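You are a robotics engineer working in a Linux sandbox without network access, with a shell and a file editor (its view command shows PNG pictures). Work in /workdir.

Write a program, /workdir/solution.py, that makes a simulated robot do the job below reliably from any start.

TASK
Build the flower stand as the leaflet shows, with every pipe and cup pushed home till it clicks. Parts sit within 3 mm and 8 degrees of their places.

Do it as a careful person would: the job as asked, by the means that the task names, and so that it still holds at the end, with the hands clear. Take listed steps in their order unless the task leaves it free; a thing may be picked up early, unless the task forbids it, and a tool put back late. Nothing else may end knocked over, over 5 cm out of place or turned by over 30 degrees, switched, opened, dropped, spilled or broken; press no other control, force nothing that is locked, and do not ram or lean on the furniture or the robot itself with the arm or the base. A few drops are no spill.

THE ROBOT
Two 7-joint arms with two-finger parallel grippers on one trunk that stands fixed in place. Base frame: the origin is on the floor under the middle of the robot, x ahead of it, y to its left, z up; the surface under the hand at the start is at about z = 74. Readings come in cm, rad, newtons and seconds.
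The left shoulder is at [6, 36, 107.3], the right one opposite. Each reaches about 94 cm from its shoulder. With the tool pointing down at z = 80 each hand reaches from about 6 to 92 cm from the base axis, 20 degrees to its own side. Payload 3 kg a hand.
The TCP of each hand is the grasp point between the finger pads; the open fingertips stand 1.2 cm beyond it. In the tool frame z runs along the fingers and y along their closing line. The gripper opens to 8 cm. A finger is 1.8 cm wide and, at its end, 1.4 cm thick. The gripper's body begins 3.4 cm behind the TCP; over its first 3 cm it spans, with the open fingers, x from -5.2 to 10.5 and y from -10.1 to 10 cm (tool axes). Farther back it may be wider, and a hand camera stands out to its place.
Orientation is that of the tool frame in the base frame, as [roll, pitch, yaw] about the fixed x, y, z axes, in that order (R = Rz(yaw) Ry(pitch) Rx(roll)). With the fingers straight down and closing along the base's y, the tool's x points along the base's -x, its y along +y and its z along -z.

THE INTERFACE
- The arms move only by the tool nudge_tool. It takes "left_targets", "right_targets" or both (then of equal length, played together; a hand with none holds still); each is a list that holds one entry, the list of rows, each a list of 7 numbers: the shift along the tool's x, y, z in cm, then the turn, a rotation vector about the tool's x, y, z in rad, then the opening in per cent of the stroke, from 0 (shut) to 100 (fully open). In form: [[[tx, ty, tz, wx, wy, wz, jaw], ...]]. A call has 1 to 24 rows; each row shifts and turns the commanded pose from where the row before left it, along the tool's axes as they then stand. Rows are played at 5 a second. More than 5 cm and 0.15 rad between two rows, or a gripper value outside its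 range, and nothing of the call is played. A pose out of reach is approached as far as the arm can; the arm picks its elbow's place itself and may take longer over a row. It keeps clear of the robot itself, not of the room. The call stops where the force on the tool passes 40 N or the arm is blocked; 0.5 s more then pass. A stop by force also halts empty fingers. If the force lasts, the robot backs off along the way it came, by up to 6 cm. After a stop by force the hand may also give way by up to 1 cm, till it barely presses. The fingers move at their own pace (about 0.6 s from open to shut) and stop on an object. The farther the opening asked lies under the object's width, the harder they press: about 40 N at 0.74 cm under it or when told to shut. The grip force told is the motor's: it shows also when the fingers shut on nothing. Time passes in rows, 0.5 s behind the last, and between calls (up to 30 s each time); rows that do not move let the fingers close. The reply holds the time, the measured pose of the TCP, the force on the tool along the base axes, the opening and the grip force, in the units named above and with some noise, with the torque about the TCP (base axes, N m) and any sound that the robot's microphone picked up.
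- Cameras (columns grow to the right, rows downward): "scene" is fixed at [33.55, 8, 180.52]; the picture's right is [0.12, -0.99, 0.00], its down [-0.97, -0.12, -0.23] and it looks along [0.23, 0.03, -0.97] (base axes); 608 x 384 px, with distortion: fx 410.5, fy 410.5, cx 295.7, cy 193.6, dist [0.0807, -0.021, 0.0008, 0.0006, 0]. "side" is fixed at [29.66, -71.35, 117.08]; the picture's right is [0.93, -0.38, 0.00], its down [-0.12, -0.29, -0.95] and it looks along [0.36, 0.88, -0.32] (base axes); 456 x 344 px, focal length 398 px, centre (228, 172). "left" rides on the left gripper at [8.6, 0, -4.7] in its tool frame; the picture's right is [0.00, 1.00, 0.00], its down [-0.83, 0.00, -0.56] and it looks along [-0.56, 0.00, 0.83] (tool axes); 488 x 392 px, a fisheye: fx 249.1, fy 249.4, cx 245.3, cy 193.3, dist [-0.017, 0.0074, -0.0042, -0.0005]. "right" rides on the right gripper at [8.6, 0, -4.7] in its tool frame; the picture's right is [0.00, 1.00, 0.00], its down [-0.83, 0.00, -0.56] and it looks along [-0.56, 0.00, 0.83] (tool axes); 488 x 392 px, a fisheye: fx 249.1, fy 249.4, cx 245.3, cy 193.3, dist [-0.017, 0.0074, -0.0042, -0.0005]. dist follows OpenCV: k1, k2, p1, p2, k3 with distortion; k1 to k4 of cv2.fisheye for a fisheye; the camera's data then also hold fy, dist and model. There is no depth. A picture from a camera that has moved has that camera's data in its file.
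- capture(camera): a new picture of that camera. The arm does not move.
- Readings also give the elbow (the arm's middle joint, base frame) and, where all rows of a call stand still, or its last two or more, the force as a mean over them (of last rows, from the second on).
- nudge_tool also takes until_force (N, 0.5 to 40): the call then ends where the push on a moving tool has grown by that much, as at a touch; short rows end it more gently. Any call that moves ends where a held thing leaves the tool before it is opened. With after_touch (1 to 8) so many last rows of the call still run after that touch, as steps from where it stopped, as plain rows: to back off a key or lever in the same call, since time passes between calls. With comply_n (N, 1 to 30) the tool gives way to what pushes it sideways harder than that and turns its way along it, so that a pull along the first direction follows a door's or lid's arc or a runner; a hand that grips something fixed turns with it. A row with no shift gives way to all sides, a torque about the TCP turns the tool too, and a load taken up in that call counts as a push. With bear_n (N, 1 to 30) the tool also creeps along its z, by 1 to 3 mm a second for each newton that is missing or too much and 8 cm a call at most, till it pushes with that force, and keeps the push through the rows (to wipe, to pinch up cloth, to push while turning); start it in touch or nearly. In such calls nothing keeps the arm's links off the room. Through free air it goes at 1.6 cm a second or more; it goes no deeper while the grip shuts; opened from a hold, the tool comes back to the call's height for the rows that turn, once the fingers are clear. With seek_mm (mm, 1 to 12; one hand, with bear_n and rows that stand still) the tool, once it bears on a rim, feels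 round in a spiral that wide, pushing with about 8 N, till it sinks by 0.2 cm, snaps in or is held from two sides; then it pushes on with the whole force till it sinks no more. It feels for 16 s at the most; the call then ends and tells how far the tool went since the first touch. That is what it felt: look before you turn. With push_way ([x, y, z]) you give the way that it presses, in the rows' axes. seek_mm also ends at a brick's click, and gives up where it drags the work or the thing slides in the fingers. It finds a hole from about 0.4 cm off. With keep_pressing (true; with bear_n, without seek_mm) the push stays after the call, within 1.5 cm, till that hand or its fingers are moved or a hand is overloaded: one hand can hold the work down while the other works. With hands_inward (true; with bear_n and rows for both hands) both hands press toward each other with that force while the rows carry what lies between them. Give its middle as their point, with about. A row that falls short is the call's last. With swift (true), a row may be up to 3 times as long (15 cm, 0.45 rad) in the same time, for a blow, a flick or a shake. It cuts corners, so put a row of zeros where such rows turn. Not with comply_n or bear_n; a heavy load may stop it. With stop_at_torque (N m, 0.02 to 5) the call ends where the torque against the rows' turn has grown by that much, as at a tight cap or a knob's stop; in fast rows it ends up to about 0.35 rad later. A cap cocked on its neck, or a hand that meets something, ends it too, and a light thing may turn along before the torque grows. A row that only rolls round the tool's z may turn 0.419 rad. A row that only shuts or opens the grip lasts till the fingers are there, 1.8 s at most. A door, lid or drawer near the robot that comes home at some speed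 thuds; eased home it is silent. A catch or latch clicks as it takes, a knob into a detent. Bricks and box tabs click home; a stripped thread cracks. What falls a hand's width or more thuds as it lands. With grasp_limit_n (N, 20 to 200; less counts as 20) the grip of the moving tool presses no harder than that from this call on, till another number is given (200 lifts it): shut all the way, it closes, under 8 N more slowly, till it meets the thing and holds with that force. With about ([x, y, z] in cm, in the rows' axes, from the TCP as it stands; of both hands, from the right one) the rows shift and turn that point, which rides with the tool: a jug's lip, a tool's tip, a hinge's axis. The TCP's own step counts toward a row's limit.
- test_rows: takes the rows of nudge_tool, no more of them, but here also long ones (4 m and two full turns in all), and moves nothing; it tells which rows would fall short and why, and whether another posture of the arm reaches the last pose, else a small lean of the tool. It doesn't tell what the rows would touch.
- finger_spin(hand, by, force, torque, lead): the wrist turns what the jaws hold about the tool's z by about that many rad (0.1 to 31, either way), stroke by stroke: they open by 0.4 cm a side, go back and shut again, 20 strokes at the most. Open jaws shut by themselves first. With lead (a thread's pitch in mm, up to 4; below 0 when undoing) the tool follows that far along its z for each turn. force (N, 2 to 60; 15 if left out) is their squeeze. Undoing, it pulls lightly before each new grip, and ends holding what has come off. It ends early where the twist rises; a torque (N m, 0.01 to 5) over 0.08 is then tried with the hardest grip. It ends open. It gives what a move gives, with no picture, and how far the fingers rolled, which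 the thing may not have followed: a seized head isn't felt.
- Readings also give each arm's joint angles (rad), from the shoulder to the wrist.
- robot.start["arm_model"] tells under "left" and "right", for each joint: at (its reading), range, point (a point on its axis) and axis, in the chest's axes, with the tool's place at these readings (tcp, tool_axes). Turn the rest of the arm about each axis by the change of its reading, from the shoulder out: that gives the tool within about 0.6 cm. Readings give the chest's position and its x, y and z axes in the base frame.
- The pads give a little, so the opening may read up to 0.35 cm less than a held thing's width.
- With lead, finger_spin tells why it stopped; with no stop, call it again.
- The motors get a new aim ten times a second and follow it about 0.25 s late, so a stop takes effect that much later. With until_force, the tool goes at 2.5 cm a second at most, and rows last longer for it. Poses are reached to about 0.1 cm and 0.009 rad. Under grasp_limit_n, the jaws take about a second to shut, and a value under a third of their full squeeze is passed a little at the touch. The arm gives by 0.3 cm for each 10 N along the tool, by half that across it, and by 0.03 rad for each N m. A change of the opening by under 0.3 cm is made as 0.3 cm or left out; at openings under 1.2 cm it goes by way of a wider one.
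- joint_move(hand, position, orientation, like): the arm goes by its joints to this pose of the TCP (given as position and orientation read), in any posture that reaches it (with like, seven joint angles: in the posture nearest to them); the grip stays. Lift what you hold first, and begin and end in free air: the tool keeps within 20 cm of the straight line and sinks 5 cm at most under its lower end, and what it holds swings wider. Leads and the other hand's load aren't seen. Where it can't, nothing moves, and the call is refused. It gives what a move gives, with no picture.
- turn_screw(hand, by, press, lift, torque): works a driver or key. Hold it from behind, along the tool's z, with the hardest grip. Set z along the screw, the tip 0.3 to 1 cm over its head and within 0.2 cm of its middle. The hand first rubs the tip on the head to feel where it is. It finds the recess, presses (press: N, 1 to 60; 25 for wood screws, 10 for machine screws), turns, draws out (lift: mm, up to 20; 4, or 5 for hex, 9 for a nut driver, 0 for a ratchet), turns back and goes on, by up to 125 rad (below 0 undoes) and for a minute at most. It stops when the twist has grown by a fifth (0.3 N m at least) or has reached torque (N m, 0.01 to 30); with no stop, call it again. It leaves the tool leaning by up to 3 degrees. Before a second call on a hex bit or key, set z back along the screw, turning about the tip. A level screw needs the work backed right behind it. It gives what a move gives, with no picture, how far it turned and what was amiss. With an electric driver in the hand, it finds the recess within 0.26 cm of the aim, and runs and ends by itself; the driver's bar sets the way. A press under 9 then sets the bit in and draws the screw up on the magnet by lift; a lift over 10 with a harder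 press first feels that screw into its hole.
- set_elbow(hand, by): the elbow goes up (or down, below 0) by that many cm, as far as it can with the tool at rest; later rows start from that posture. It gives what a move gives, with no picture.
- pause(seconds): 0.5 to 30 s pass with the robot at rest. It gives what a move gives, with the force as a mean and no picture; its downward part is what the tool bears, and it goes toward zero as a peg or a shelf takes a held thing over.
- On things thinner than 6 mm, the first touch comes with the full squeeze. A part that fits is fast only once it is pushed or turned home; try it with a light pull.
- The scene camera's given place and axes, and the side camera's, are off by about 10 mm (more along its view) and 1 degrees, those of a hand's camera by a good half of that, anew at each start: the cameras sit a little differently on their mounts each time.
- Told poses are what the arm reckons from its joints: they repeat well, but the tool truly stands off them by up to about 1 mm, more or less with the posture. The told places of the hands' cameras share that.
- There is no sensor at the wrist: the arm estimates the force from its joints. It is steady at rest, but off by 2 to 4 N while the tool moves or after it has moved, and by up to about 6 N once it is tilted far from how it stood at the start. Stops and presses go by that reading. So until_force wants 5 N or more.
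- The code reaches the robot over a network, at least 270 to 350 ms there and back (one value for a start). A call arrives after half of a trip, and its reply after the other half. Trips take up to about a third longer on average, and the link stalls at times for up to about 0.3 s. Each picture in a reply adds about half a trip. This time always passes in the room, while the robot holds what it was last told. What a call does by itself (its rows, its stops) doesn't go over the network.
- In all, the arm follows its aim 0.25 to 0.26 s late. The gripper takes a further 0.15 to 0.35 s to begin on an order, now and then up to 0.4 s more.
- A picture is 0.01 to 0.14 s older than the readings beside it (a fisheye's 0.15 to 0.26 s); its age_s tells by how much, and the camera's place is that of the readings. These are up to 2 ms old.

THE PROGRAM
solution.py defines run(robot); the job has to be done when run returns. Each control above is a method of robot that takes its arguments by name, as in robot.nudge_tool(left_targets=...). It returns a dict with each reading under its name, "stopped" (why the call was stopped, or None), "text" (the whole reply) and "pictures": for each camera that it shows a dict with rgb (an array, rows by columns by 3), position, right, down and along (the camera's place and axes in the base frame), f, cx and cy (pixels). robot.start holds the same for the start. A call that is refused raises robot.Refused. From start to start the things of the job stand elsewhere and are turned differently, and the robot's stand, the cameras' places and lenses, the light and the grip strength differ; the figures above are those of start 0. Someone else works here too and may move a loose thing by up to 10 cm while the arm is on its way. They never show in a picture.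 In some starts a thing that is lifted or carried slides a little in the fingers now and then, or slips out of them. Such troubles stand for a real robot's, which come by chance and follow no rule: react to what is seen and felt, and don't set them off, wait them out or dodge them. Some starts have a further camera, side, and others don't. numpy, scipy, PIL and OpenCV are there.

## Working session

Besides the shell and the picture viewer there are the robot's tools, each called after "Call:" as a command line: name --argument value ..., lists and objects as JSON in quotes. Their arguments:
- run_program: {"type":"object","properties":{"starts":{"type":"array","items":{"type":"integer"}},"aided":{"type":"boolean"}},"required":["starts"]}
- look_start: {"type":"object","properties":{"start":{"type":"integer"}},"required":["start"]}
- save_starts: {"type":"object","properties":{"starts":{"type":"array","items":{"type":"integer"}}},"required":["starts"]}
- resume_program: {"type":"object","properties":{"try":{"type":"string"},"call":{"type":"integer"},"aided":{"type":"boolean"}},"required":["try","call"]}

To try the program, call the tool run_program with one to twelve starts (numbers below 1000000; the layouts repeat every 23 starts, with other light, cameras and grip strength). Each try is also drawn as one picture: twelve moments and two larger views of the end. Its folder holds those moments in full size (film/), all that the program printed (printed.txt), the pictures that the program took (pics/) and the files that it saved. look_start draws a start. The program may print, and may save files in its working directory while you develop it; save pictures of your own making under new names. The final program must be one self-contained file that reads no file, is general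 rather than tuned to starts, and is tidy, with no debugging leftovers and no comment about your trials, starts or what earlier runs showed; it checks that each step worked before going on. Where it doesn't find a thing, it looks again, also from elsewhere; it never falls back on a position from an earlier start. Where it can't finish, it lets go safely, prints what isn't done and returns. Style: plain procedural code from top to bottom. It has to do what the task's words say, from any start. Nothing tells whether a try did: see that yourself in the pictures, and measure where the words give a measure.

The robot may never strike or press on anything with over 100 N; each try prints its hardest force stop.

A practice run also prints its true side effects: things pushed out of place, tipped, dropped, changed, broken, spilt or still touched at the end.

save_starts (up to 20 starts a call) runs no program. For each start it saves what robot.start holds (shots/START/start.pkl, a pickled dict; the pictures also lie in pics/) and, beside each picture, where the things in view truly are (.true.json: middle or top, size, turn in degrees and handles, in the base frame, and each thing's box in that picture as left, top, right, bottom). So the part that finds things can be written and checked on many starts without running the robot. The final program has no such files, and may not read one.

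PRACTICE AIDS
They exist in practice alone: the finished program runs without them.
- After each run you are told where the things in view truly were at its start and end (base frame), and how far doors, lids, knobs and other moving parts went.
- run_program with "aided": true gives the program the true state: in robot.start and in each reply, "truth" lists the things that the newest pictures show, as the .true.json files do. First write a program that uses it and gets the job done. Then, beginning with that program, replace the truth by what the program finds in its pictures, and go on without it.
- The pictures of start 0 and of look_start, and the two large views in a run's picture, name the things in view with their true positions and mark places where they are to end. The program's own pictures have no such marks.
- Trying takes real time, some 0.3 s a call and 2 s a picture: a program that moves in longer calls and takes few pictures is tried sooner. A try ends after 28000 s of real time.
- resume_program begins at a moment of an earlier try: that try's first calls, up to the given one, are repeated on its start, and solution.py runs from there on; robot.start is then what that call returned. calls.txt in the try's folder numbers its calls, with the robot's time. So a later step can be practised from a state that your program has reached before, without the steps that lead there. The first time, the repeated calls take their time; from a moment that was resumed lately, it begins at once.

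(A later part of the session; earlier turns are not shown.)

```bash
cd /workdir/dev; cat p6_plan.py
```

```text
# ---------------------------------------------------------------- planning grips and ways

STATE = {}
BUILT = ["hub"]
SITE = {}
HOVER = 7.0
PAD = 0.35
SWEEP = 13.7

FINGER_BALLS = np.array([(x, y, 1.02, 0.2) for x in (-0.68, 0.68) for y in (0.2, 1.22)]
                        + [(x, 0.72, z, 0.72) for x in (-0.25, 0.25) for z in (0.5, -0.3)]
                        + [(0, 1.35, -1.3, 1.1), (0, 1.5, -2.4, 1.25)])
PALM_BALLS = np.array([(0, y, -5.3, 2.0) for y in np.linspace(-8.4, 8.4, 9)] + [(0, y, -7.5, 2.8) for y in np.linspace(-7.8, 7.8, 6)]
                      + [(x, y, -4.1, 0.7) for x in (-1.1, 1.1) for y in (-1.2, 0, 1.2)]
                      + [(-4.4, y, z, 0.9) for y in (-0.8, 0.8) for z in (-5.1, -6.3, -7.5)]
                      + [(9.2, 0, -6.4, 1.9), (7.2, 0, -7.1, 0.9), (5.7, 0, -7.7, 0.9), (4.2, 0, -8.3, 0.9)]
                      + [(0, 0, -12, 4.8), (0, 0, -16, 5.0), (0, 0, -21, 6.0), (4.7, 4.7, -13.3, 2.8), (4.7, -4.7, -13.3, 2.8)])

# Round stretches by which a part can be held: origin, axis, and for each place on it (height, radius, cost).
HOLDS = {
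    "hub": [((0, 0, 0), Z, [(3.0, 1.35, 0)])],
    "hub side": [((0, 0, 0), -X, [(2.7, 1.35, 0)])],
    "leg": [((0, 0, 0), Z, [(7.1, 1.0, 0), (5.5, 1.0, 0.6)])],
    "upright": [((0, 0, 0), Z, [(8.2, 1.35, 0), (4.8, 1.0, 0.5), (1.5, 1.0, 1.5)])],
    "long riser": [((0, 0, 0), Z, [(8.7, 1.35, 0), (5.2, 1.0, 0.5), (1.5, 1.0, 1.5)])],
    "short riser": [((0, 0, 0), Z, [(5.5, 1.15, 0), (2.2, 0.8, 1.0)])],
    "ring": [((0, 0, 0), Z, [(1.45, 2.9, 0), (1.7, 2.9, 0.3)])],
    "ring aside": [((0, 0, 0), Z, [(1.2, 2.9, 0), (1.5, 2.9, 0.2)])],
    "fork": [((5.5, 0, 0), Z, [(6.9, 1.35, 0)]), ((-5.5, 0, 0), Z, [(6.9, 1.15, 0.2)])],
    "fork collar": [((0, 0, 0), Z, [(3.2, 1.3, 0), (3.6, 1.3, 0.3)])],
    "wide cup": [((0, 0, 0), Z, [(4.5, 2.6, 0), (1.0, 1.0, 2.0)])],
    "narrow cup": [((0, 0, 0), Z, [(4.5, 2.0, 0), (1.0, 0.8, 2.0)])],
}
SLANTS = {"ring": (39, 43, 47, 51), "ring aside": (45, 60, 75, 90), "hub side": (12, 20), "fork collar": (70, 80, 90)}


def tool(hand):
    return tool_pose(STATE, hand)


def joints(hand):
    return np.array(STATE[hand + "_joint angles"])


def other(hand):
    return HANDS[hand == "left"]


def load_of(hand):
    return [name for name in HELD if HELD[name] == hand]


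def placed(name):
    return tool(HELD[name]) @ POSES[name] if name in HELD else POSES[name]


def loose_parts():
    return [name for name in PARTS if name in POSES and name not in BUILT and name not in HELD]


def hand_balls(poses, widths, load=()):
    """Balls (x, y, z, radius) that cover the gripper at each of many poses, and what it carries."""
    fingers = FINGER_BALLS + np.broadcast_to(widths, len(poses))[:, None, None] * [0, 0.5, 0, 0]
    rigid = np.vstack([PALM_BALLS] + [table_of(skin_of([name])[::13], [0.3]) for name in load])
    balls = np.concatenate([fingers, fingers * [1, -1, 1, 1], np.tile(rigid, (len(poses), 1, 1))], 1)
    balls[..., :3] = balls[..., :3] @ poses[:, :3, :3].transpose(0, 2, 1) + poses[:, None, :3, 3]
    return balls


def arm_balls(hand, q):
    points = forward(hand, q)[1]
    shoulder, elbow, wrist = points[:, 1], points[:, 3], points[:, 4]
    centres = [(shoulder + elbow) / 2] + [elbow + (wrist - elbow) * share for share in np.linspace(0, 1, 6)]
    return np.concatenate([np.stack(centres, 1), np.full((len(q), len(centres), 1), 8.0)], 2)


def obstacles(without=(), arm=None):
    """The surfaces of the parts, and of one of the arms, as a tree of points."""
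    points = [np.zeros((1, 3))] + [carry(placed(name), shape_of(name)["skin"]) for name in PARTS if name in POSES and name not in without]
    if arm:
        balls = np.vstack([hand_balls(tool(arm)[None], STATE[arm + "_gripper_width"])[0], arm_balls(arm, joints(arm)[None])[0]])
        points += [balls[:, :3] + balls[:, 3:] * unit(np.array(way)) for way in itertools.product((-1, 0, 1), repeat=3)]
    return cKDTree(np.vstack(points))


def clearance(balls, tree, slabs=FIXTURES):
    centres = balls[..., :3]
    return (np.minimum(tree.query(centres, distance_upper_bound=12)[0], slab_gap(centres, slabs)) - balls[..., 3]).min(-1)


def pose_costs(hand, poses, widths, tree, offsets=(0 * Z,), least=0.12):
    """How awkward each tool pose is, also when shifted by the offsets; infinite out of reach or too near anything."""
    gap, widths = np.full(len(poses), 9.0), np.broadcast_to(widths, len(poses))
    for offset in offsets:
        live = gap > least
        gap[live] = np.minimum(gap[live], clearance(hand_balls(poses[live], widths[live]) + [*offset, 0], tree))
    costs, q, live = np.full(len(poses), np.inf), np.zeros((len(poses), 7)), np.flatnonzero(gap > least)
    if len(live):
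        q[live], reached = solve_joints(hand, poses[live])
        moved = poses[live].copy()
        moved[:, :3, 3] += offsets[-1]
        far, reached_too = solve_joints(hand, moved, q[live])
        room = np.minimum(joint_room(hand, q[live]), joint_room(hand, far))
        bend = np.minimum(q[live, 3], far[:, 3])
        free = reached & reached_too & (room > 0.12) & (bend > 0.6) & (clearance(arm_balls(hand, q[live]), tree) > 1)
        cost = (4 * np.maximum(0.55 - room, 0) + 3 * np.maximum(1.05 - bend, 0) + 0.3 * np.maximum(np.abs(q[live, 4]) - 0.6, 0)
                + 2 * np.maximum(least + 0.35 - gap[live], 0) + 0.2 * np.maximum(least + 2 - gap[live], 0))
        costs[live[free]] = cost[free]
    return costs, q


def grips_of(hold, pose):
    """The ways to hold a part at this pose from above: tool poses in the part's frame, its width, the opening and a cost for each."""
    rows, flips = [], (-1,) if hold == "hub side" else (1, -1)
    for origin, axis, places in HOLDS[hold]:
        up = pose[2, :3] - pose[2, :3] @ axis * axis
        first = unit(up) if np.linalg.norm(up) > 0.5 else np.roll(axis, 1)
        for swing, slant in itertools.product(range(0, 360, 15), np.radians(SLANTS.get(hold, range(-90, 91, 15)))):
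            out = turn(axis, swing) @ first
            z, x = -math.sin(slant) * axis - math.cos(slant) * out, math.sin(slant) * out - math.cos(slant) * axis
            y = np.cross(z, x)
            if z @ pose[2, :3] > -0.55 or abs(y @ pose[2, :3]) > 0.35 or hold == "fork" and abs(y[0]) < 0.85:
                continue
            for (height, radius, cost), flip, lift, spare in itertools.product(places, flips, (0, 0.3, 0.6), (0.7, 0.3)):
                G = frame(np.column_stack([flip * x, flip * y, z]), origin + height * axis + lift * out - PAD * z)
                rows.append((G, 2 * radius, 2 * (radius + spare),
                             cost + lift ** 2 + 1.5 * (0.7 - spare) + 2 * abs(y @ pose[2, :3]) + 0.25 * (flip < 0) + 0.3 * (1 + z @ pose[2, :3])))
    return [np.array(column) for column in zip(*rows)]


def sweep(*corners):
    """Offsets at short steps along a way that begins with no offset."""
    corners = [0 * Z, *corners]
    return [a + (b - a) * t for a, b in zip(corners, corners[1:]) for t in np.linspace(0, 1, 2 + int(math.dist(a, b) / 2))[1:]]


def picks_of(hand, hold, pose, tree):
    """The grips that this hand can take on a part at this pose."""
    grips = grips_of(hold, pose)
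    if not grips:
        return None
    poses, widths, openings, costs = grips
    more, q = pose_costs(hand, pose @ poses, openings, tree, [0 * Z] + sweep(HOVER * Z))
    free = np.isfinite(more)
    costs = costs + more + RANDOM.uniform(0, 0.15 * min(STATE["setbacks"], 4), len(costs))
    return dict(grip=poses[free], width=widths[free], opening=openings[free], cost=costs[free], q=q[free]) if free.any() else None


def best_plan(hand, name, picks, goals, tree, offsets, tries=6):
    """The cheapest pair of a pick and a goal for the part that this hand can bring together and leave again, or None."""
    if picks is None:
        return None
    goals, own = np.asarray(goals), cKDTree(shape_of(name)["skin"])
    which, goal = np.indices((len(picks["grip"]), len(goals))).reshape(2, -1)
    poses = goals[goal] @ picks["grip"][which]
    lean = 1 + poses[:, 2, 2]
    guess = np.where(lean < 0.55, picks["cost"][which] + 2 * lean ** 2 + 2 * np.abs(poses[:, 2, 1]), np.inf)
    order = np.argsort(guess)[:np.isfinite(guess).sum()]
    marks = np.round(table_of(poses[order, :3].reshape(-1, 12), picks["opening"][which[order], None]), 2) @ np.sqrt(np.arange(2, 15) * math.pi)
    order, best = order[np.sort(np.unique(marks, return_index=True)[1])], None
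    for batch in [order[i:i + 300] for i in range(0, len(order), 300)][:tries]:
        if best and guess[batch[0]] > best["cost"]:
            break
        batch = batch[clearance(hand_balls(poses[batch], picks["width"][which[batch]]), tree) > 0.2]
        for rise in (1, 2.5, 4.5, HOVER):
            balls = hand_balls(picks["grip"][which[batch]], picks["opening"][which[batch]])
            gaps = own.query(balls[..., :3] + rise * goals[goal[batch], None, 2, :3], distance_upper_bound=7)[0] - balls[..., 3]
            batch = batch[gaps.min(1) > 0.12]
        more, q = pose_costs(hand, poses[batch], picks["opening"][which[batch]], tree, [0 * Z] + offsets)
        costs = guess[batch] + more + 0.12 * np.abs(q - picks["q"][which[batch]]).max(1)
        if len(batch) and costs.min() < (best["cost"] if best else np.inf):
            i = batch[costs.argmin()]
            best = dict({key: picks[key][which[i]] for key in picks}, hand=hand, goal=goals[goal[i]], cost=costs.min())
    return best


def cheapest(plans):
    return min(filter(None, plans), key=lambda plan: plan["cost"], default=None)


def find_way(hand, goal, q_goal, width):
    """Tool poses along clear ways to the goal, the best first: straight out, across with the joints turning evenly, and straight in."""
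    load, start = load_of(hand), tool(hand)
    tree, tight = obstacles(load, other(hand)), []

    def gaps(poses, q):
        return np.minimum(clearance(hand_balls(poses, width, load), tree), clearance(arm_balls(hand, q), tree))

    def shortfall(poses, q):
        """How far a stretch falls short of a comfortable clearance; infinite if it is too close."""
        gone, gap = np.linalg.norm(poses[:, :3, 3] - np.array([start, goal])[:, None, :3, 3], axis=2), gaps(poses, q)
        if (gap < np.minimum((ends - 0.4 + 0.03 * gone).min(0), 0.5)).any():
            return np.inf
        return (np.minimum((ends - 0.3 + 0.25 * gone).min(0), 3.0) - gap).max()

    def exits(pose, q):
        """Straight stretches that lead away from a pose: each as its cost, its shortfall, its poses and the last posture."""
        palm = carry(pose, -8 * Z)
        aside = [unit((towards - palm) * [1, 1, 0]) for towards in (ARMS[hand]["points"][0], 2 * palm - placed("hub")[:3, 3] if "hub" in POSES else palm)]
        found = [(0, -1, [pose], q)]
        for way, extra in zip([Z, -pose[:3, 2], unit(aside[0] + 0.7 * Z), unit(aside[1] + 0.7 * Z)], (0, 6, 8, 8)):
            poses, posture, worst = [pose], q, -1
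            for length in range(2, 38, 2):
                poses = poses + [shifted(pose, length * way)]
                (posture,), (reached,) = solve_joints(hand, poses[-1][None], posture)
                worst = max(worst, shortfall(poses[-1][None], posture[None])) if reached else np.inf
                if np.isinf(worst):
                    break
                if length in ((4, 8, 14, 20, 28, 36) if extra == 0 else (8, 16, 26)):
                    found.append((length + extra, worst, poses, posture))
        return found

    def across(a, b, drawn_in):
        via = (a + b) / 2 - [0, drawn_in, 0, 0, 0, 0, 0]
        q = np.vstack([np.linspace(c, d, 3 + int(np.abs(c - d).max() / 0.08))[1:] for c, d in ((a, via), (via, b))])
        return forward(hand, q)[0], q

    ends = gaps(np.array([start, goal]), np.array([joints(hand), q_goal]))[:, None]
    direct = across(joints(hand), q_goal, 0)
    if shortfall(*direct) <= 0:
        yield np.array([*direct[0][:-1], goal])
    choices = itertools.product(exits(start, joints(hand)), exits(goal, q_goal), (0, 0.4))
    for out, back, drawn_in in sorted(choices, key=lambda way: way[0][0] + way[1][0] + 50 * way[2] + 15 * max(way[0][1], way[1][1], 0)):
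        poses, q = across(out[3], back[3], drawn_in)
        lack, way = shortfall(poses, q), np.array([*out[2][1:], *poses[:-1], *back[2][::-1]])
        if lack <= max(out[1], back[1], 0):
            yield way
        elif np.isfinite(lack):
            tight.append((lack, way))
    yield from (way for _, way in sorted(tight, key=lambda way: way[0]))


# Where each part goes: the part that takes it, its origin there, and how far it slides on.
JOINTS = {
    "leg": ("hub", (DEPTH, 0, 0), DEPTH), "upright": ("hub", (0, 0, 2.1), DEPTH), "ring": ("upright", (0, 0, -0.75), 10.05),
    "fork": ("upright", (0, 0, 7.5), DEPTH), "long riser": ("fork", (5.5, 0, 6.2), DEPTH), "short riser": ("fork", (-5.5, 0, 6.2), DEPTH),
    "wide cup": ("long riser", (0, 0, 8.0), DEPTH), "narrow cup": ("short riser", (0, 0, 4.8), DEPTH),
}


def seat_of(name):
    parent, spot, _ = JOINTS[kind_of(name)]
    hub, base = placed("hub"), placed(parent)
    return frame(align(hub[:3, 2], base[:3, 2]) @ hub[:3, :3] @ turn(Y, 90 * (name in LEGS)), carry(base, spot))


def plan_fitting(name):
    """The best way to take a part from where it lies straight to its seat, with that seat in the camera's view, or None."""
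    seat, depth, plans = seat_of(name), JOINTS[kind_of(name)][2], []
    goals = [seat @ frame(turn(Z, spin)) for spin in range(0, 360, 90 if name == "fork" else 15)]
    way_out = (depth + 1) * seat[:3, 2]
    bracing = "right" if load_of("right") else None
    for hand in ["left"] if name in LEGS else HANDS:
        picks = picks_of(hand, kind_of(name), POSES[name], obstacles(arm=bracing))
        if picks:
            mouth = unit(np.linalg.solve(picks["grip"] @ MOUNTS[hand], np.array([[0, 0, -1, 1.0]]).T)[:, :3, 0])
            picks["cost"] = picks["cost"] + np.where(mouth[:, 2] > 0.77, 2 * ramp(mouth[:, 2], 0.88, 0.77), np.inf)
        plans.append(best_plan(hand, name, picks, goals, obstacles([name], bracing), sweep(way_out, way_out + 4 * Z)))
    return cheapest(plans)


def could_fit(name, pose):
    """What fitting a part from this pose would cost once its turn has come; infinite if it cannot be done."""
    known = dict(POSES)
    for part in [part for part in loose_parts() if in_the_way(part)] + (BUILT[1:] if name in LEGS else []):
        del POSES[part]
    if name in LEGS or len(BUILT) <= len(LEGS):
        POSES["hub"] = SITE["pose"]
    for part in PARTS[len(LEGS) + 1:PARTS.index(name)]:
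        if part not in BUILT:
            POSES[part] = seat_of(part)
    POSES[name] = pose
    plan = plan_fitting(name)
    POSES.update(known)
    for part in set(POSES) - set(known):
        del POSES[part]
    return plan["cost"] if plan else np.inf


def in_the_way(name, site=None):
    """Whether a part lies where the legs are fed in and swung round."""
    local = carry(inverse(SITE["pose"] if site is None else site), skin_of([name]))
    return bool((np.hypot(local[:, 0], local[:, 1]) < SWEEP + 1.3 + 3 * (local[:, 2] > 1.8)).any()
                or (np.hypot(local[:, 0] - SWEEP, local[:, 1]) < 3.6).any())


def choose_site():
    """The hub's pose on the board for building: room to swing the legs, easy for both arms, and with little to clear away."""
    sites = np.array([frame(turn(Z, feed), carry(POSES["board"], [x, y, 2.15]))
                      for x, y, feed in itertools.product(range(-4, 5, 2), range(-10, 11), range(60, 121, 15))])
    rim = np.vstack([SWEEP * around(SWEEP, 1.5), (SWEEP + 2.8) * X]) - 0.6 * Z
    empty = obstacles(PARTS)
    sites = sites[[slab_gap(carry(site, rim), FIXTURES[1:]).min() > 1.2 for site in sites]]
    require(len(sites), "there is no room on the board")
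    costs = (pose_costs("right", sites @ frame(down(0, -16), -2.7 * X), 4, empty, [0 * Z, HOVER * Z])[0]
             + pose_costs("left", sites @ frame(down(0, 30), 9 * X + 0.5 * Z), 4, empty, [0 * Z, HOVER * Z])[0])
    require(np.isfinite(costs.min()), "the arms cannot meet over the board")
    for i in np.flatnonzero(costs < costs.min() + 2):
        costs[i] += (sum((1.5 if name in LEGS else 0.5) * in_the_way(name, sites[i]) for name in loose_parts())
                     + 0.02 * math.dist(sites[i, :2, 3], POSES["board"][:2, 3]) + 0.3 * abs(sites[i, 0, 0]) - 100)
    SITE["pose"] = sites[costs.argmin()]


def stands_free(name, pose, tree):
    """Whether a part could be left at this pose: on an even surface, apart from other things and from the stand."""
    skin = carry(pose, shape_of(name)["skin"])
    feet = skin[skin[:, 2] < skin[:, 2].min() + 0.25]
    feet = (feet[::len(feet) // 10 + 1, None] + 1.2 * around(1, 1)).reshape(-1, 3)
    skin = skin[::5]
    if feet[0, 2] < TABLE + 0.5:
        cells = np.clip(np.int32((skin[:, :2] - BARE["low"]) / 0.5), 0, np.array(BARE["room"].shape) - 1)
        if BARE["room"][tuple(cells.T)].min() < 2:
            return False
    return (np.abs(slab_gap(feet, holes=True)).max() < 0.4 and slab_gap(skin + 0.5 * Z).min() > 0.3
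            and slab_gap(skin, ["rest", "leaflet"]).min() > skin[:, 2].min() - TABLE - 0.1
            and tree.query(skin, distance_upper_bound=4)[0].min() > 3.2
            and np.linalg.norm(skin[:, :2] - SITE["pose"][:2, 3], axis=1).min() > SWEEP + 4.5)


def plan_parking(name):
    """A way to put a part aside so that it can be fitted from there later, or None."""
    pose, tree = POSES[name], obstacles([name])
    picks = {hand: picks_of(hand, "ring aside" if name == "ring" else kind_of(name), pose, obstacles()) for hand in HANDS}
    spots = carry(POSES["board"], [(x, y, 0) for x in np.arange(-21, 25, 3) for y in np.arange(-66, 67, 3)])
    spots[:, 2] = TABLE + 6
    spots[:, 2] -= slab_gap(spots, FIXTURES[:2])
    spots = spots[np.argsort(np.linalg.norm(spots - SITE["pose"][:3, 3] + 6 * X, axis=1) + RANDOM.uniform(0, 3 * STATE["setbacks"], len(spots)))]
    for lean, roll, _ in sorted(RESTS[kind_of(name)], key=lambda rest: -resting(name, *rest[:2])[2, :3] @ pose[2, :3] if name == "fork"
                                else abs(rest[0] - angle(pose[:3, 2], Z))):
        rest = resting(name, lean, roll)
        spins = [0] if name == "fork" or lean == 0 else [round(math.degrees(math.atan2(pose[2, 1], -pose[2, 0])))] if abs(pose[2, 2]) < 0.7 else range(0, 360, 30)
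        found = []
        for hand in [hand for hand in HANDS if picks[hand]]:
            shoulder, tried = ARMS[hand]["points"][0], []
            for spot in spots[np.linalg.norm(spots - shoulder, axis=1) < 86]:
                if len(tried) == 5 or any(math.dist(spot, past) < 7 for past in tried):
                    continue
                goals = [frame(turn(Z, yaw), spot) @ rest for yaw in range(0, 360, 30)]
                goals = [goal for goal in goals if stands_free(name, goal, tree)]
                if len(goals) > 3:
                    tried.append(spot)
                    goals.sort(key=lambda goal: -goal[:2, 2] @ unit(spot - shoulder)[:2])
                    for goal in goals[::2]:
                        plan = best_plan(hand, name, picks[hand], [goal @ frame(turn(Z, spin)) for spin in spins], tree, sweep(HOVER * Z), 2)
                        if plan:
                            plan["cost"] += (could_fit(name, goal) if name != "hub" else 0) + math.dist(spot, pose[:3, 3]) / 40
                            if np.isfinite(plan["cost"]):
                                found.append(plan)
                                break
                    if found and found[-1]["hand"] == hand:
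                        break
        if found:
            return cheapest(found)
    return None


def plan_shove(name):
    """Where shut fingers can come down beside a hemmed-in part and push it into the open, or None."""
    pose, skin, others, plans = POSES[name], skin_of([name]), obstacles([name]), []
    board, middle = POSES["board"], carry(pose, middle_of(name))
    centres = [carry(pose, origin + height * axis) for origin, axis, places in HOLDS[kind_of(name)] for height, _, _ in places]
    for azimuth in math.degrees(math.atan2(board[1, 0], board[0, 0])) + np.arange(0, 360, 30):
        way, after = turn(Z, azimuth) @ X, []
        for distance in (1.8, 3.5, 5.5, 8, 11):
            moved, forward_by = skin[::5] + distance * way, way @ board[:3, 0]
            at_edge = forward_by < -0.1 and carry(inverse(board), middle + distance * way)[0] < 1.5 - SHAPES["board"]["half"][0]
            if at_edge or slab_gap(moved + 0.4 * Z).min() < 0 or others.query(moved)[0].min() < 0.4:
                break
            after = [picks["cost"].min() for hand in HANDS if (picks := picks_of(hand, kind_of(name), shifted(pose, 0.8 * distance * way), others))]
            if after:
                break
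        if not after:
            continue
        starts, costs = [], []
        for centre, high, flip, pitch in itertools.product(centres, (-0.3, 0.1, 0.35, 0.6), (0, 180), (0, -12, 12)):
            behind = ((skin - centre)[np.abs((skin - centre) @ np.cross(Z, way)) < 1.4] @ way).min()
            starts.append(frame(down(azimuth + flip, pitch), centre + (behind - 1.3) * way + (1.22 + high) * Z))
            costs.append(3 * high + abs(pitch) / 15 + distance / 4 + min(after) / 2 + max(-forward_by, 0))
        for hand in HANDS:
            total = (costs + pose_costs(hand, np.array(starts), 0, obstacles(), [0 * Z] + sweep(HOVER * Z), 0.05)[0]
                     + pose_costs(hand, np.array(starts), 0, others, sweep(distance * way), 0.05)[0])
            if np.isfinite(total.min()):
                plans.append(dict(hand=hand, grip=inverse(pose) @ starts[total.argmin()], way=way, distance=distance, cost=total.min()))
    return cheapest(plans)
```

```bash
cd /workdir/dev; cat p8_job.py; cat tail.py lib.py build.sh
```

```text
# ---------------------------------------------------------------- the job

SEARCH_ORDER = ["block"] + LEGS + ["hub", "wide cup", "narrow cup", "ring", "upright", "fork", "long riser", "short riser"]
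UNCLICKED = []
TAKEN_AT = {}
RAISED = 0.5
MOST_SETBACKS = 12
MOST_STEPS = 90


def body_of(name):
    """The names of the things that move as one with this one."""
    return list(BUILT) if name == "hub" else [name]


def top_of_stand():
    return skin_of(BUILT)[:, 2].max() if "hub" in POSES else TABLE


def first_look(robot):
    """Finds the board, and how the cameras sit on their mounts."""
    views = [make_view(hand, robot.start["pictures"][hand], robot.start) for hand in HANDS if hand in robot.start["pictures"]]
    for x, y in ((64, 22), (52, 28), (74, 18)):
        views += [look_at(robot, hand, np.array([x, side * y, TABLE]), 46) for hand, side in (("right", -1), ("left", 1))]
        if find_board(views):
            return views
    del POSES["board"]
    require(False, "the work board is not in sight")


def find_again(name, views):
    """Fits a thing near its last known pose. Tells how believable it is there."""
    names = body_of(name)
    near = best_views(names, views)
    fit([(names, [0.5, 0.5, 0.2, 4, 4, 6] if name in PARTS and len(names) == 1 else [0.5, 0.5, 0.2, 0.3, 0.3, 3])], near, [4, 3, 2, 2])
    return worth_of(names, near)


def find_in_seat(name, views):
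    """Counts a part as set in if it left the fingers at its seat and is seen to sit there."""
    seat, last = seat_of(name), POSES[name]
    off = carry(inverse(seat), last[:3, 3])
    if math.hypot(*off[:2]) < 0.8 and off[2] < JOINTS[kind_of(name)][2] + 1.5 and angle(last[:3, 2], seat[:3, 2]) < 20:
        POSES[name] = frame(align(last[:3, 2], seat[:3, 2]) @ last[:3, :3], seat[:3, 3])
        share = track([name], best_views([name], views), [0.2, 0.2, 0.2, 1, 1, 8 if name == "fork" else 1])
        off = carry(inverse(seat), POSES[name][:3, 3])
        note("in seat", name, share, off)  # DEV
        if share > 0.48 and math.hypot(*off[:2]) < 0.3 and off[2] < (0.5 if name == "ring" else 1.2):
            BUILT.append(name)
            UNCLICKED.extend([name] * (name != "ring"))


def survey(robot):
    """Looks over the table from twelve places, other ones after each setback, and finds every thing that lies there."""
    first = "block" not in POSES
    earlier, views = first_look(robot) if first else [], []
    jitter = np.append(RANDOM.uniform(-4, 4, 2), 0) * (STATE["setbacks"] > 0)
    for hand, lanes in (("right", (-8, -26, -45)), ("left", (38, 20, 3))):
        park(robot, other(hand))
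        for x, y in zip((-10, 8, 8, -10, -10, 8), np.repeat(lanes, 2)):
            views.append(look_at(robot, hand, POSES["board"][:3, 3] + [x, y, 0] + jitter, 31 + max(0, top_of_stand() - 92)))
    if first:
        calibrate(earlier + views, ["board"], [8, 6, 4, 3, 2, 2])
    if "leaflet" not in POSES:
        find_leaflet(earlier + views)
    if not UNCLICKED and len(BUILT) < len(PARTS) and PARTS[len(BUILT)] in POSES and "hub" in POSES:
        find_again("hub", views)
        find_in_seat(PARTS[len(BUILT)], views)
    names = [name for name in SEARCH_ORDER if name == "hub" or name not in BUILT]
    worths = {name: find_again(name, views) if name in POSES else 0 for name in names}
    note("again", *["%s %.2f" % item for item in worths.items()])  # DEV
    unsure = {name: {part: POSES.pop(part) for part in body_of(name) if part in POSES} for name in names if worths[name] < 0.5}
    space = edge_layers(views, POSES["board"][:2, 3] - [27, 70], POSES["board"][:2, 3] + [33, 60]) if unsure else None
    for name, before in unsure.items():
        POSES.update(before)
        worth = locate(body_of(name), views, space, [0.9] if name == "block" else (0.2, 0.9, 2.5))
        note("found", name, worth, carry(POSES[name], middle_of(name)), angle(POSES[name][:3, 2], Z))  # DEV
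        lasting = before and (name == "block" or len(before) > 1)
        if worth < max(worths[name] + 0.1, 0.4 if lasting else 0.3):
            POSES.update(before)
            if worths[name] < 0.3 and not lasting:
                print("I do not see the %s." % name)
                del POSES[name]
    if first:
        calibrate(views, [name for name in POSES if name != "leaflet"], [3, 2, 2, 2])
    if "rest" not in POSES and any(leg in POSES for leg in LEGS):
        find_rest(views)
    find_bare_table(views)
    require("block" in POSES and "hub" in POSES, "the hub or the block is not in sight")
    if not SITE:
        choose_site()


def confirm(names, views):
    """Fits a resting thing, and the loose things round it, to close pictures, which must bear them out."""
    name, loose = names[0], names[0] in loose_parts()
    middle = carry(placed(name), middle_of(name))
    share = track(names, views, [0.5, 0.5, 0.2, 4, 4, 6] if loose else [0.5, 0.5, 0.15, 0.6, 0.6, 3], ROLLED if loose or name == "hub" else ())
    if loose:
        POSES[name] = shifted(POSES[name], -Z * np.clip(floor_gap(names), -0.5, 0.5))
        fit([(names, [0.3, 0.3, 0.05, 2, 2, 3])], views, [4, 3, 2, 2])
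    note("confirm", name, share, carry(placed(name), middle_of(name)) - middle)  # DEV
    if share < 0.4:
        DOUBTED.append((kind_of(name), middle))
    require(share >= 0.4, "the %s is not where it was" % name)
    tree = cKDTree(carry(placed(name), shape_of(name)["skin"]))
    for part in loose_parts() if len(views) == 1 else []:
        if part != name and tree.query(skin_of([part])[::10])[0].min() < 12 and support([part], views)[1] > 60:
            share = track([part], views, [0.2, 0.2, 0.1, 1, 1, 2], ROLLED[:8])
            note("neighbour", part, share)  # DEV
            require(share > 0.35, "the %s is not where it was" % part)


def take_hold(hand, names):
    for name in names:
        POSES[name], HELD[name] = inverse(tool(hand)) @ POSES[name], hand


def hover_over(robot, plan, names, opening):
    """Brings the hand over a thing, set as planned, and checks the thing's place from there."""
    hand = plan["hand"]
    park(robot, other(hand))
    JAWS[hand] = opening
    travel(robot, hand, shifted(placed(names[0]) @ plan["grip"], HOVER * Z))
    views = [look(robot, hand)]
    confirm(names, views)
    return views


def pick(robot, plan, names):
    """Grips a thing as planned. Returns False, with nothing touched, if a closer look calls for another plan."""
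    hand, grip, name = plan["hand"], plan["grip"], names[0]
    note("pick", name, hand, plan["cost"], (placed(name) @ grip)[:3, 3], angle((placed(name) @ grip)[:3, 2], -Z), (plan["goal"] @ grip)[:3, 3], angle((plan["goal"] @ grip)[:3, 2], -Z))  # DEV
    views = hover_over(robot, plan, names, plan["opening"])
    goal = placed(name) @ grip
    if np.isinf(pose_costs(hand, goal[None], JAWS[hand], obstacles(), [0 * Z] + sweep(HOVER * Z), -0.05)[0][0]):
        return False
    touched = play(robot, hand, rows_through(hand, [shifted(goal, 4 * Z), goal], 0.5, 0.04) + still(hand), 12)
    require(not touched, "the fingers met something beside the %s" % name)
    confirm(names, views + [look(robot, hand)])
    goal = placed(name) @ grip
    note("pick correction", name, carry(inverse(tool(hand)), goal[:3, 3]))  # DEV
    require(math.dist(goal[:3, 3], tool(hand)[:3, 3]) < 1.0, "the %s has moved" % name)
    if math.dist(goal[:3, 3], tool(hand)[:3, 3]) > 0.08:
        move(robot, hand, frame(tool(hand)[:3, :3], goal[:3, 3]), 0.3)
    set_jaws(robot, hand, 0)
    require(abs(STATE[hand + "_gripper_width"] + 0.15 - plan["width"]) < 0.45, "the fingers missed the %s" % name)
    if name in HELD:
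        POSES[name] = placed(name)
    take_hold(hand, names)
    return True


def lift(robot, hand, height=HOVER):
    move(robot, hand, shifted(tool(hand), height * Z))


def carry_to(robot, hand, goal):
    """Lifts what the hand has just gripped and takes it to the goal, noting the way back."""
    TAKEN_AT[hand] = tool(hand)
    lift(robot, hand)
    travel(robot, hand, goal)


def check_hold(hand, name, view):
    """Measures how a part lies in the fingers."""
    require(STATE[hand + "_gripper_width"] > 1.0, "the %s has slipped from the fingers" % name)
    before = POSES[name]  # DEV
    for _ in range(4):
        believed = POSES[name]
        share = track(body_of(name), [view], [0.3, 0.08, 0.3, 2, 6, 2], SLID)
        if angle(believed[:3, 2], POSES[name][:3, 2]) < 1.5:
            break
    note("hold", name, share, (inverse(before) @ POSES[name])[:3, 3], np.degrees(rotvec(POSES[name][:3, :3] @ before[:3, :3].T)))  # DEV
    require(share > 0.4, "the %s has shifted in the fingers" % name)


def push_on(hand, way, free):
    return float((np.array(free) - STATE[hand + "_ft_force"]) @ way)


def advance(robot, hand, way, distance, step, until_force):
    """Goes along a line till the force has grown by so much. Tells whether it has."""
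    return play(robot, hand, rows_through(hand, [shifted(tool(hand), distance * way)], step, 1), until_force)


def ease_off(robot, hand, way, free):
    for _ in range(3):
        if push_on(hand, way, free) > 5:
            move(robot, hand, shifted(tool(hand), -0.04 * push_on(hand, way, free) * way), 0.3)


def release(hand):
    TAKEN_AT.pop(hand, None)
    for name in load_of(hand):
        POSES[name] = placed(name)
        del HELD[name]


def let_go(robot, hand, opening):
    release(hand)
    set_jaws(robot, hand, opening)
    lift(robot, hand)


def put_down(robot, plan, name):
    hand = plan["hand"]
    carry_to(robot, hand, shifted(plan["goal"] @ inverse(POSES[name]), HOVER * Z))
    check_hold(hand, name, look(robot, hand))
    touched = move(robot, hand, shifted(plan["goal"] @ inverse(POSES[name]), 0.6 * Z), 0.5, 10)
    require(not touched or (placed(name) - plan["goal"])[2, 3] < 1.5, "the %s met something on its way down" % name)
    require(touched or advance(robot, hand, -Z, 1.4, 0.12, 5), "nothing bears the %s" % name)
    let_go(robot, hand, plan["opening"])


def sight_seat(hand, name, views):
    """Measures the held part and the part that is to take it in the same pictures."""
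    parent = JOINTS[kind_of(name)][0]
    check_hold(hand, name, views[-1])
    before = seat_of(name)  # DEV
    if support(BUILT, views)[1] > 40:
        share = track(BUILT, views, [0.3, 0.3, 0.3, 3, 3, 3] if "hub" in HELD else [0.4, 0.4, 0.12, 0.3, 0.3, 1.5], ROLLED[:8])
        if parent != "hub":
            fit([([parent], [0.1, 0.1, 0.08, 0.4, 0.4, 0.7])], views, [3, 2, 2, 2])
        note("seat", name, share, support([parent], views), seat_of(name)[:3, 3], seat_of(name)[:3, 3] - before[:3, 3])  # DEV
        require(share > 0.3, "the stand is not where it was")


def push_home(robot, hand, name, free, clicks):
    """Pushes a part that is in its socket, harder each time, till it clicks."""
    way = -seat_of(name)[:3, 2]
    for force in (22, 28, 34):
        if STATE["clicks"] == clicks:
            advance(robot, hand, way, 2.2, 0.1, max(5, force - push_on(hand, way, free)))
            note("push", name, push_on(hand, way, free), STATE["clicks"] - clicks)  # DEV
    ease_off(robot, hand, way, free)


def leave_in_seat(robot, plan, name, clicked):
    """Lets go of a part in its seat, from now on a part of the stand."""
    seat, pose = seat_of(name), placed(name)
    let_go(robot, plan["hand"], plan["opening"])
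    POSES[name] = frame(align(pose[:3, 2], seat[:3, 2]) @ pose[:3, :3], seat[:3, 3])
    if "hub" in HELD:
        take_hold(HELD["hub"], [name])
    if name not in BUILT:
        BUILT.append(name)
    UNCLICKED[:] = [] if clicked else [name]


def insert(robot, plan, name):
    """Brings the held part to its seat, feels it in, pushes it home and lets go."""
    hand, depth, spin = plan["hand"], JOINTS[kind_of(name)][2], inverse(seat_of(name)) @ plan["goal"]

    def tool_at(out):
        return seat_of(name) @ frame(p=out * Z) @ spin @ inverse(POSES[name])

    def still_out():
        return carry(inverse(seat_of(name)), placed(name)[:3, 3])[2]

    carry_to(robot, hand, shifted(tool_at(depth + 1), 4 * Z))
    views = [look(robot, hand)]
    sight_seat(hand, name, views)
    room = pose_costs(hand, tool_at(0)[None], STATE[hand + "_gripper_width"], obstacles([name]), least=-0.1)[0][0]
    require(np.isfinite(room), "the %s lies badly in the fingers" % name)
    require(not move(robot, hand, tool_at(depth + 1), 0.5, 10), "the %s met something on its way in" % name)
    clicks = STATE["clicks"]
    for aside in [0 * X] + [r * (turn(Z, a) @ X) for r in (0.17, 0.35) for a in (0, 180, 90, 270)]:
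        sight_seat(hand, name, views + [look(robot, hand)])
        aside = seat_of(name)[:3, :3] @ aside
        require(not move(robot, hand, shifted(tool_at(depth + 0.5), aside), 0.3, 10), "the %s met something on its way in" % name)
        note("aim", name, carry(inverse(seat_of(name)), placed(name)[:3, 3]), angle(placed(name)[:3, 2], seat_of(name)[:3, 2]))  # DEV
        free = STATE[hand + "_ft_force"]
        for out in np.arange(0.15, depth, 3.0)[::-1]:
            if play(robot, hand, rows_through(hand, [shifted(tool_at(out), aside)], 0.2, 1), 7):
                break
        note("probe", name, carry(inverse(seat_of(name)), placed(name)[:3, 3]), STATE[hand + "_ft_force"], free)  # DEV
        if still_out() < 1.15:
            break
        move(robot, hand, tool_at(depth + 1), 0.5)
    require(still_out() < 1.15, "the %s does not go in" % name)
    del TAKEN_AT[hand]
    if name == "ring":
        advance(robot, hand, -Z, 1.5, 0.12, 6)
        require(still_out() < 0.5, "the ring does not go down")
    elif name != "fork":
        push_home(robot, hand, name, free, clicks)
    leave_in_seat(robot, plan, name, name == "ring" or STATE["clicks"] > clicks)


def press(robot, name):
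    """Takes a part that stands loose in its socket anew, the fork by its middle and lined up with the legs, and pushes it home."""
    hold, bracing, pose = "fork collar" if name == "fork" else kind_of(name), "right" if name in LEGS else None, placed(name)
    plan = cheapest(best_plan(hand, name, picks_of(hand, hold, pose, obstacles(arm=bracing)), [pose], obstacles([name], bracing), [])
                    for hand in HANDS if hand != bracing)
    require(plan, "the %s cannot be taken in its socket" % name)
    hand, clicks = plan["hand"], STATE["clicks"]
    if pick(robot, plan, [name]):
        pose, free = placed(name), STATE[hand + "_ft_force"]
        bar = pose[:3, 0] @ placed("hub")[:3, :3]
        askew = (math.degrees(math.atan2(bar[1], bar[0])) + 45) % 90 - 45
        note("askew", askew)  # DEV
        if name == "fork" and abs(askew) > 0.8:
            move(robot, hand, pose @ frame(turn(Z, -askew)) @ inverse(POSES[name]), 0.3)
        push_home(robot, hand, name, free, clicks)
        leave_in_seat(robot, plan, name, STATE["clicks"] > clicks)
        require(not UNCLICKED, "the %s did not click" % name)


def shove(robot, plan, name):
    """Pushes a part a little way with shut fingers, then looks where it has come to lie."""
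    hand = plan["hand"]
    hover_over(robot, plan, [name], 4.0)
    set_jaws(robot, hand, 0)
    start = POSES[name] @ plan["grip"]
    if play(robot, hand, rows_through(hand, [shifted(start, 4 * Z), shifted(start, -0.1 * Z)], 0.3, 0.04), 6):
        lift(robot, hand, 0.12)
    advance(robot, hand, plan["way"], plan["distance"] + 0.4, 0.2, 12)
    lift(robot, hand)
    survey(robot)


def put_aside(robot, names):
    """Moves one of these parts, or else a neighbour that hems it in, to where it is in no one's way and easy to take."""
    tree = cKDTree(skin_of(names))
    others = [name for name in loose_parts() + (BUILT if len(BUILT) == 1 else []) if name not in names]
    gaps = {name: tree.query(skin_of([name])[::5])[0].min() for name in others}
    for name in names + sorted((name for name in others if gaps[name] < 5), key=gaps.get):
        plan = plan_parking(name)
        if plan:
            print("Putting the %s aside." % name)
            if pick(robot, plan, [name]):
                put_down(robot, plan, name)
            return
    plan = plan_shove(names[0])
    require(plan, "the %s cannot be taken" % names[0])
    print("Pushing the %s into the open." % names[0])
    shove(robot, plan, names[0])


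def turn_to_site():
    """How many degrees the hub has to turn for its next socket to face the left hand."""
    now, wanted = placed("hub")[:3, 0], SITE["pose"][:3, 0]
    return math.degrees(math.atan2(np.cross(now, wanted)[2], now @ wanted))


def bring_hub(robot):
    goals = [SITE["pose"] @ frame(turn(Z, spin)) for spin in ((0, -90, 90, 180) if len(BUILT) == 1 else (0, -45, -90))]
    plan = cheapest(best_plan(hand, "hub", picks_of(hand, "hub", POSES["hub"], obstacles()), goals, obstacles(BUILT), sweep(HOVER * Z))
                    for hand in HANDS)
    if plan is None:
        require(len(BUILT) == 1, "the stand cannot be brought back")
        put_aside(robot, ["hub"])
    elif pick(robot, plan, body_of("hub")):
        put_down(robot, plan, "hub")


def fit_leg(robot, name):
    """The right hand turns the next free socket toward the left hand and backs the hub while that one pushes a leg in."""
    if len(BUILT) == 1:
        POSES["hub"] = POSES["hub"] @ frame(turn(Z, 90 * round(turn_to_site() / 90)))
    brace = best_plan("right", "hub", picks_of("right", "hub side", POSES["hub"], obstacles()), [shifted(SITE["pose"], RAISED * Z)],
                      obstacles(BUILT), sweep(HOVER * Z))
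    require(brace, "the hub cannot be held")
    if not pick(robot, brace, body_of("hub")):
        return
    start, degrees = shifted(placed("hub"), RAISED * Z), turn_to_site()
    way = [frame(turn(Z, degrees * t) @ start[:3, :3], start[:3, 3] + t * (SITE["pose"] - start)[:3, 3] * [1, 1, 0]) for t in np.linspace(0, 1, 20)]
    play(robot, "right", rows_through("right", [pose @ inverse(POSES["hub"]) for pose in way], 0.6, 0.08) + still("right"))
    if name in UNCLICKED:
        press(robot, name)
    else:
        plan = plan_fitting(name)
        require(plan, "the left hand cannot bring a leg to the hub")
        if pick(robot, plan, [name]):
            insert(robot, plan, name)
    if name in BUILT and not UNCLICKED:
        POSES["hub"] = POSES["hub"] @ frame(turn(Z, -90))
    move(robot, "right", shifted(tool("right"), Z * (start[2, 3] - RAISED - placed("hub")[2, 3])), 0.2)
    let_go(robot, "right", brace["opening"])


def next_step(robot):
    """Does the next thing that the leaflet asks for, or the next thing needed to make room for it."""
    name = UNCLICKED[0] if UNCLICKED else PARTS[len(BUILT)]
    require(name in POSES, "the %s is not in sight" % name)
    if name in LEGS:
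        blocking = [part for part in loose_parts() if in_the_way(part)]
        if blocking:
            put_aside(robot, sorted(blocking, key=lambda part: -skin_of([part])[:, 2].max()))
        elif math.dist(POSES["hub"][:3, 3], SITE["pose"][:3, 3]) > 2.5 or len(BUILT) > 1 and not -20 < turn_to_site() < 110:
            bring_hub(robot)
        elif not UNCLICKED and np.isinf(could_fit(name, POSES[name])):
            put_aside(robot, [name])
        else:
            fit_leg(robot, name)
    elif UNCLICKED:
        press(robot, name)
    else:
        plan = plan_fitting(name)
        if plan is None:
            put_aside(robot, [name])
        elif pick(robot, plan, [name]):
            insert(robot, plan, name)


def free_hands(robot):
    """Puts what a hand still holds back where it came from, or else straight down, and lifts the hands clear."""
    for hand in HANDS:
        if load_of(hand):
            play(robot, hand, still(hand) * 3)
        if STATE[hand + "_gripper_width"] < 1.0:
            release(hand)
        elif hand in TAKEN_AT:
            goal = shifted(TAKEN_AT.pop(hand), HOVER * Z)
            lift(robot, hand, 3)
            travel(robot, hand, goal)
        if load_of(hand):
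            advance(robot, hand, -Z, tool(hand)[2, 3] - TABLE, 0.25, 6)
        if tool(hand)[2, 3] < 100 or load_of(hand):
            let_go(robot, hand, max(JAWS[hand], STATE[hand + "_gripper_width"] + (1.0 if JAWS[hand] == 0 else 0)))


def unfinished():
    return UNCLICKED + [name for name in PARTS if name not in BUILT]


def run(robot):
    read_arms(robot.start)
    STATE.update(robot.start, clicks=0, setbacks=0)
    lost = True
    for _ in range(MOST_STEPS):
        try:
            if lost and STATE["setbacks"]:
                free_hands(robot)
            if not unfinished() or STATE["setbacks"] > MOST_SETBACKS:
                for hand in HANDS:
                    park(robot, hand)
                break
            if lost:
                survey(robot)
                lost = False
            else:
                next_step(robot)
        except (RuntimeError, robot.Refused) as trouble:
            print("Setback: %s." % trouble)
            STATE["setbacks"] += 1
            lost = True
            if STATE["setbacks"] > MOST_SETBACKS + 3:
                break
    print("Not done: %s." % ", ".join(unfinished()) if unfinished() else "The flower stand is built.")


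import pickle, traceback, time as _time
MOST_SETBACKS = 5
_LOG, _run, _look, _NOTES = [], run, look, open("notes.txt", "w", buffering=1)
np.set_printoptions(precision=2, suppress=True, linewidth=200)
_print = print


def note(*a):
    _print("%4.0f v%d" % (STATE.get("time", 0), len(_LOG) - 1), *[x if isinstance(x, str) else np.round(x, 2) for x in a], file=_NOTES)


def print(*a):
    note(*a)
    if not a[0].startswith("Putting"):
        _print("%.0f" % STATE.get("time", 0), *a)


def look(robot, hand):
    reply = robot.capture(camera=hand)
    picture = reply["pictures"][hand]
    _LOG.append(dict(hand=hand, state={k: v for k, v in STATE.items() if k not in ("pictures", "arm_model", "truth")}, truth=reply.get("truth"),
                     picture=dict(picture, rgb=cv2.imencode(".png", picture["rgb"])[1]), poses=dict(POSES), held=dict(HELD), mounts=dict(MOUNTS),
                     casts=dict(CASTS), built=list(BUILT), site=dict(SITE)))
    with open("views.pkl", "ab") as f:
        pickle.dump(_LOG[-1], f)
    _LOG[-1] = None
    return make_view(hand, picture, STATE)


class _Proxy:
    def __init__(self, robot):
        self.robot, self.start, self.Refused = robot, robot.start, robot.Refused

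    def __getattr__(self, name):
        def call(**kw):
            reply = getattr(self.robot, name)(**kw)
            extra = [l for l in reply.get("text", "").split("\n") if not l.startswith(("time", "left_", "right_", "chest")) and "allow a turn" not in l
                     and "as was asked" not in l and "every row is in reach" not in l]
            if name != "capture" and extra:
                note("  TEXT", name, " | ".join(extra)[:400])
            if name == "nudge_tool":
                h = "left" if "left_targets" in kw else "right"
                _CALLS.write("%.1f %s rows %d uf %s %s p %s F %s w %s q %s\n" % (reply["time"], h[0], len(kw[h + "_targets"][0]), kw.get("until_force"), "STOP" if reply["stopped"] else "",
                             reply[h + "_position"], reply[h + "_ft_force"], reply[h + "_gripper_width"], np.round(reply[h + "_joint angles"], 2)))
            return reply
        return call


_CALLS = open("moves.txt", "w", buffering=1)


def run(robot):
    pickle.dump(robot.start, open("start.pkl", "wb"))
    t = _time.time()
    try:
        _run(_Proxy(robot))
    except Exception:
        _print(traceback.format_exc()[-900:])
    _print("real %.0f cpu %.0f" % (_time.time() - t, _time.process_time()))
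import sys,pickle,json,glob,time

for f in sorted(glob.glob('/workdir/dev/p[0-9]_*.py')): exec(compile(open(f).read(),f,'exec'))
np.set_printoptions(precision=2,suppress=True,linewidth=170)
def load(run):
    L=pickle.load(open('/workdir/runs/%s/log.pkl'%run,'rb'))
    return [make_view(l[1],l[3]['pictures'][l[1]],l[2]) for l in L],L
def virtual(view,target,up,size,px):
    c=camera_of(view)[:3,3]; a=unit(target-c); r=unit(np.cross(a,up)); d=np.cross(a,r)
    g=(np.arange(px)-(px-1)/2)*size/px
    im=sample(view['lens']['rgb'].astype(np.float32),project(view,target+g[None,:,None]*r+g[:,None,None]*d),cv2.INTER_CUBIC)
    def to(Q):
        Q=np.asarray(Q)-c; Q=Q/(Q@a)[:,None]*np.linalg.norm(target-c)
        return np.stack([Q@r,Q@d],-1)*px/size+(px-1)/2
    return np.clip(im,0,255).astype(np.uint8),to
def tile(out,fn,cols):
    while len(out)%cols: out.append(out[0]*0)
    cv2.imwrite(fn,np.vstack([np.hstack(out[i:i+cols]) for i in range(0,len(out),cols)])[...,::-1])
def closeup(v,nm,size,px=400,gain=1.3):
    P,N=visible_edges(v,nm); T=pose_in(v,nm); c=carry(T,shape_of(nm)['creases'][:,:3]); P=carry(T,P)
    im,to=virtual(v,(c.max(0)+c.min(0))/2,camera_of(v)[:3,1],size,px); im=cv2.convertScaleAbs(im,alpha=gain)
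    for u in to(P): cv2.circle(im,tuple(np.round(u*8).astype(int)),8,(255,0,0),-1,cv2.LINE_AA,3)
    return im
def overlay(v,scale=1.5,names=None):
    im=cv2.resize(v['lens']['rgb'],None,fx=scale,fy=scale,interpolation=cv2.INTER_CUBIC)
    m=cv2.resize((v['free']<100).astype(np.uint8),im.shape[1::-1]); im[cv2.Canny(m*255,50,100)>0]=(0,0,255)
    for nm in names or POSES:
        P,N=visible_edges(v,nm)
        if len(P):
            for u in project(v,carry(pose_in(v,nm),P)): cv2.circle(im,tuple(np.round(((u+.5)*scale-.5)*8).astype(int)),5,(255,0,0),-1,cv2.LINE_AA,3)
    return im
def lying(c,az,tilt,half):
    R=turn(Z,az)@turn(Y,tilt); return frame(R,np.array(c)-R@Z*half)
def mounts():
    return ' '.join('%s %s %s'%(h[0],MOUNTS[h][:3,3]-NOMINAL_MOUNT[:3,3],np.degrees(rotvec(NOMINAL_MOUNT[:3,:3].T@MOUNTS[h][:3,:3]))) for h in HANDS)
def truth(s):
    T={}
    for f in sorted(glob.glob(f'/workdir/shots/{s%23}/pics/*.true.json')):
        for t in json.load(open(f))['things']: T[(t['name'],tuple(t['centre']))]=t
    return list(T.values())
RUNS={s:('009' if s<12 else '010')+'_start%d'%s for s in range(23)}
NAME={'five-way pipe hub':'hub','iron ring weight':'ring','stand leg':'leg','grey upright pipe':'upright','pipe fork':'fork','long thick riser':'long riser','short thin riser':'short riser','wide flower cup':'wide cup','narrow flower cup':'narrow cup','drilled wooden block':'block','pipe work board':'board','notched wooden rest':'rest'}
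def reset():
    POSES.clear(); HELD.clear()
    for h in HANDS: MOUNTS[h]=NOMINAL_MOUNT.copy()
def true_of(s):
    T={}
    for t in truth(s):
        if t['name'] in NAME: T[NAME[t['name']]]=t
    return T
def load_views(run):
    L=[]
    with open('/workdir/runs/%s/views.pkl'%run,'rb') as f:
        while True:
            try: L.append(pickle.load(f))
            except EOFError: break
    read_arms(pickle.load(open('/workdir/runs/%s/start.pkl'%run,'rb')))
    return L
def restore(l):
    for d,k in ((POSES,'poses'),(HELD,'held'),(MOUNTS,'mounts'),(CASTS,'casts'),(SITE,'site'),(STATE,'state')): d.clear(); d.update(l[k])
    BUILT[:]=l['built']
def view_of(l):
    return make_view(l['hand'],dict(l['picture'],rgb=cv2.imdecode(l['picture']['rgb'],1)),l['state'])
#!/bin/bash
# build.sh        -> development build with logging;  build.sh final -> clean build
cd /workdir/dev
if [ "$1" = final ]; then cat p[0-9]_*.py | grep -v '# DEV$' > ../solution.py; else cat p[0-9]_*.py tail.py > ../solution.py; fi
python3 -c "import ast;ast.parse(open('/workdir/solution.py').read())"; wc -l ../solution.py
```

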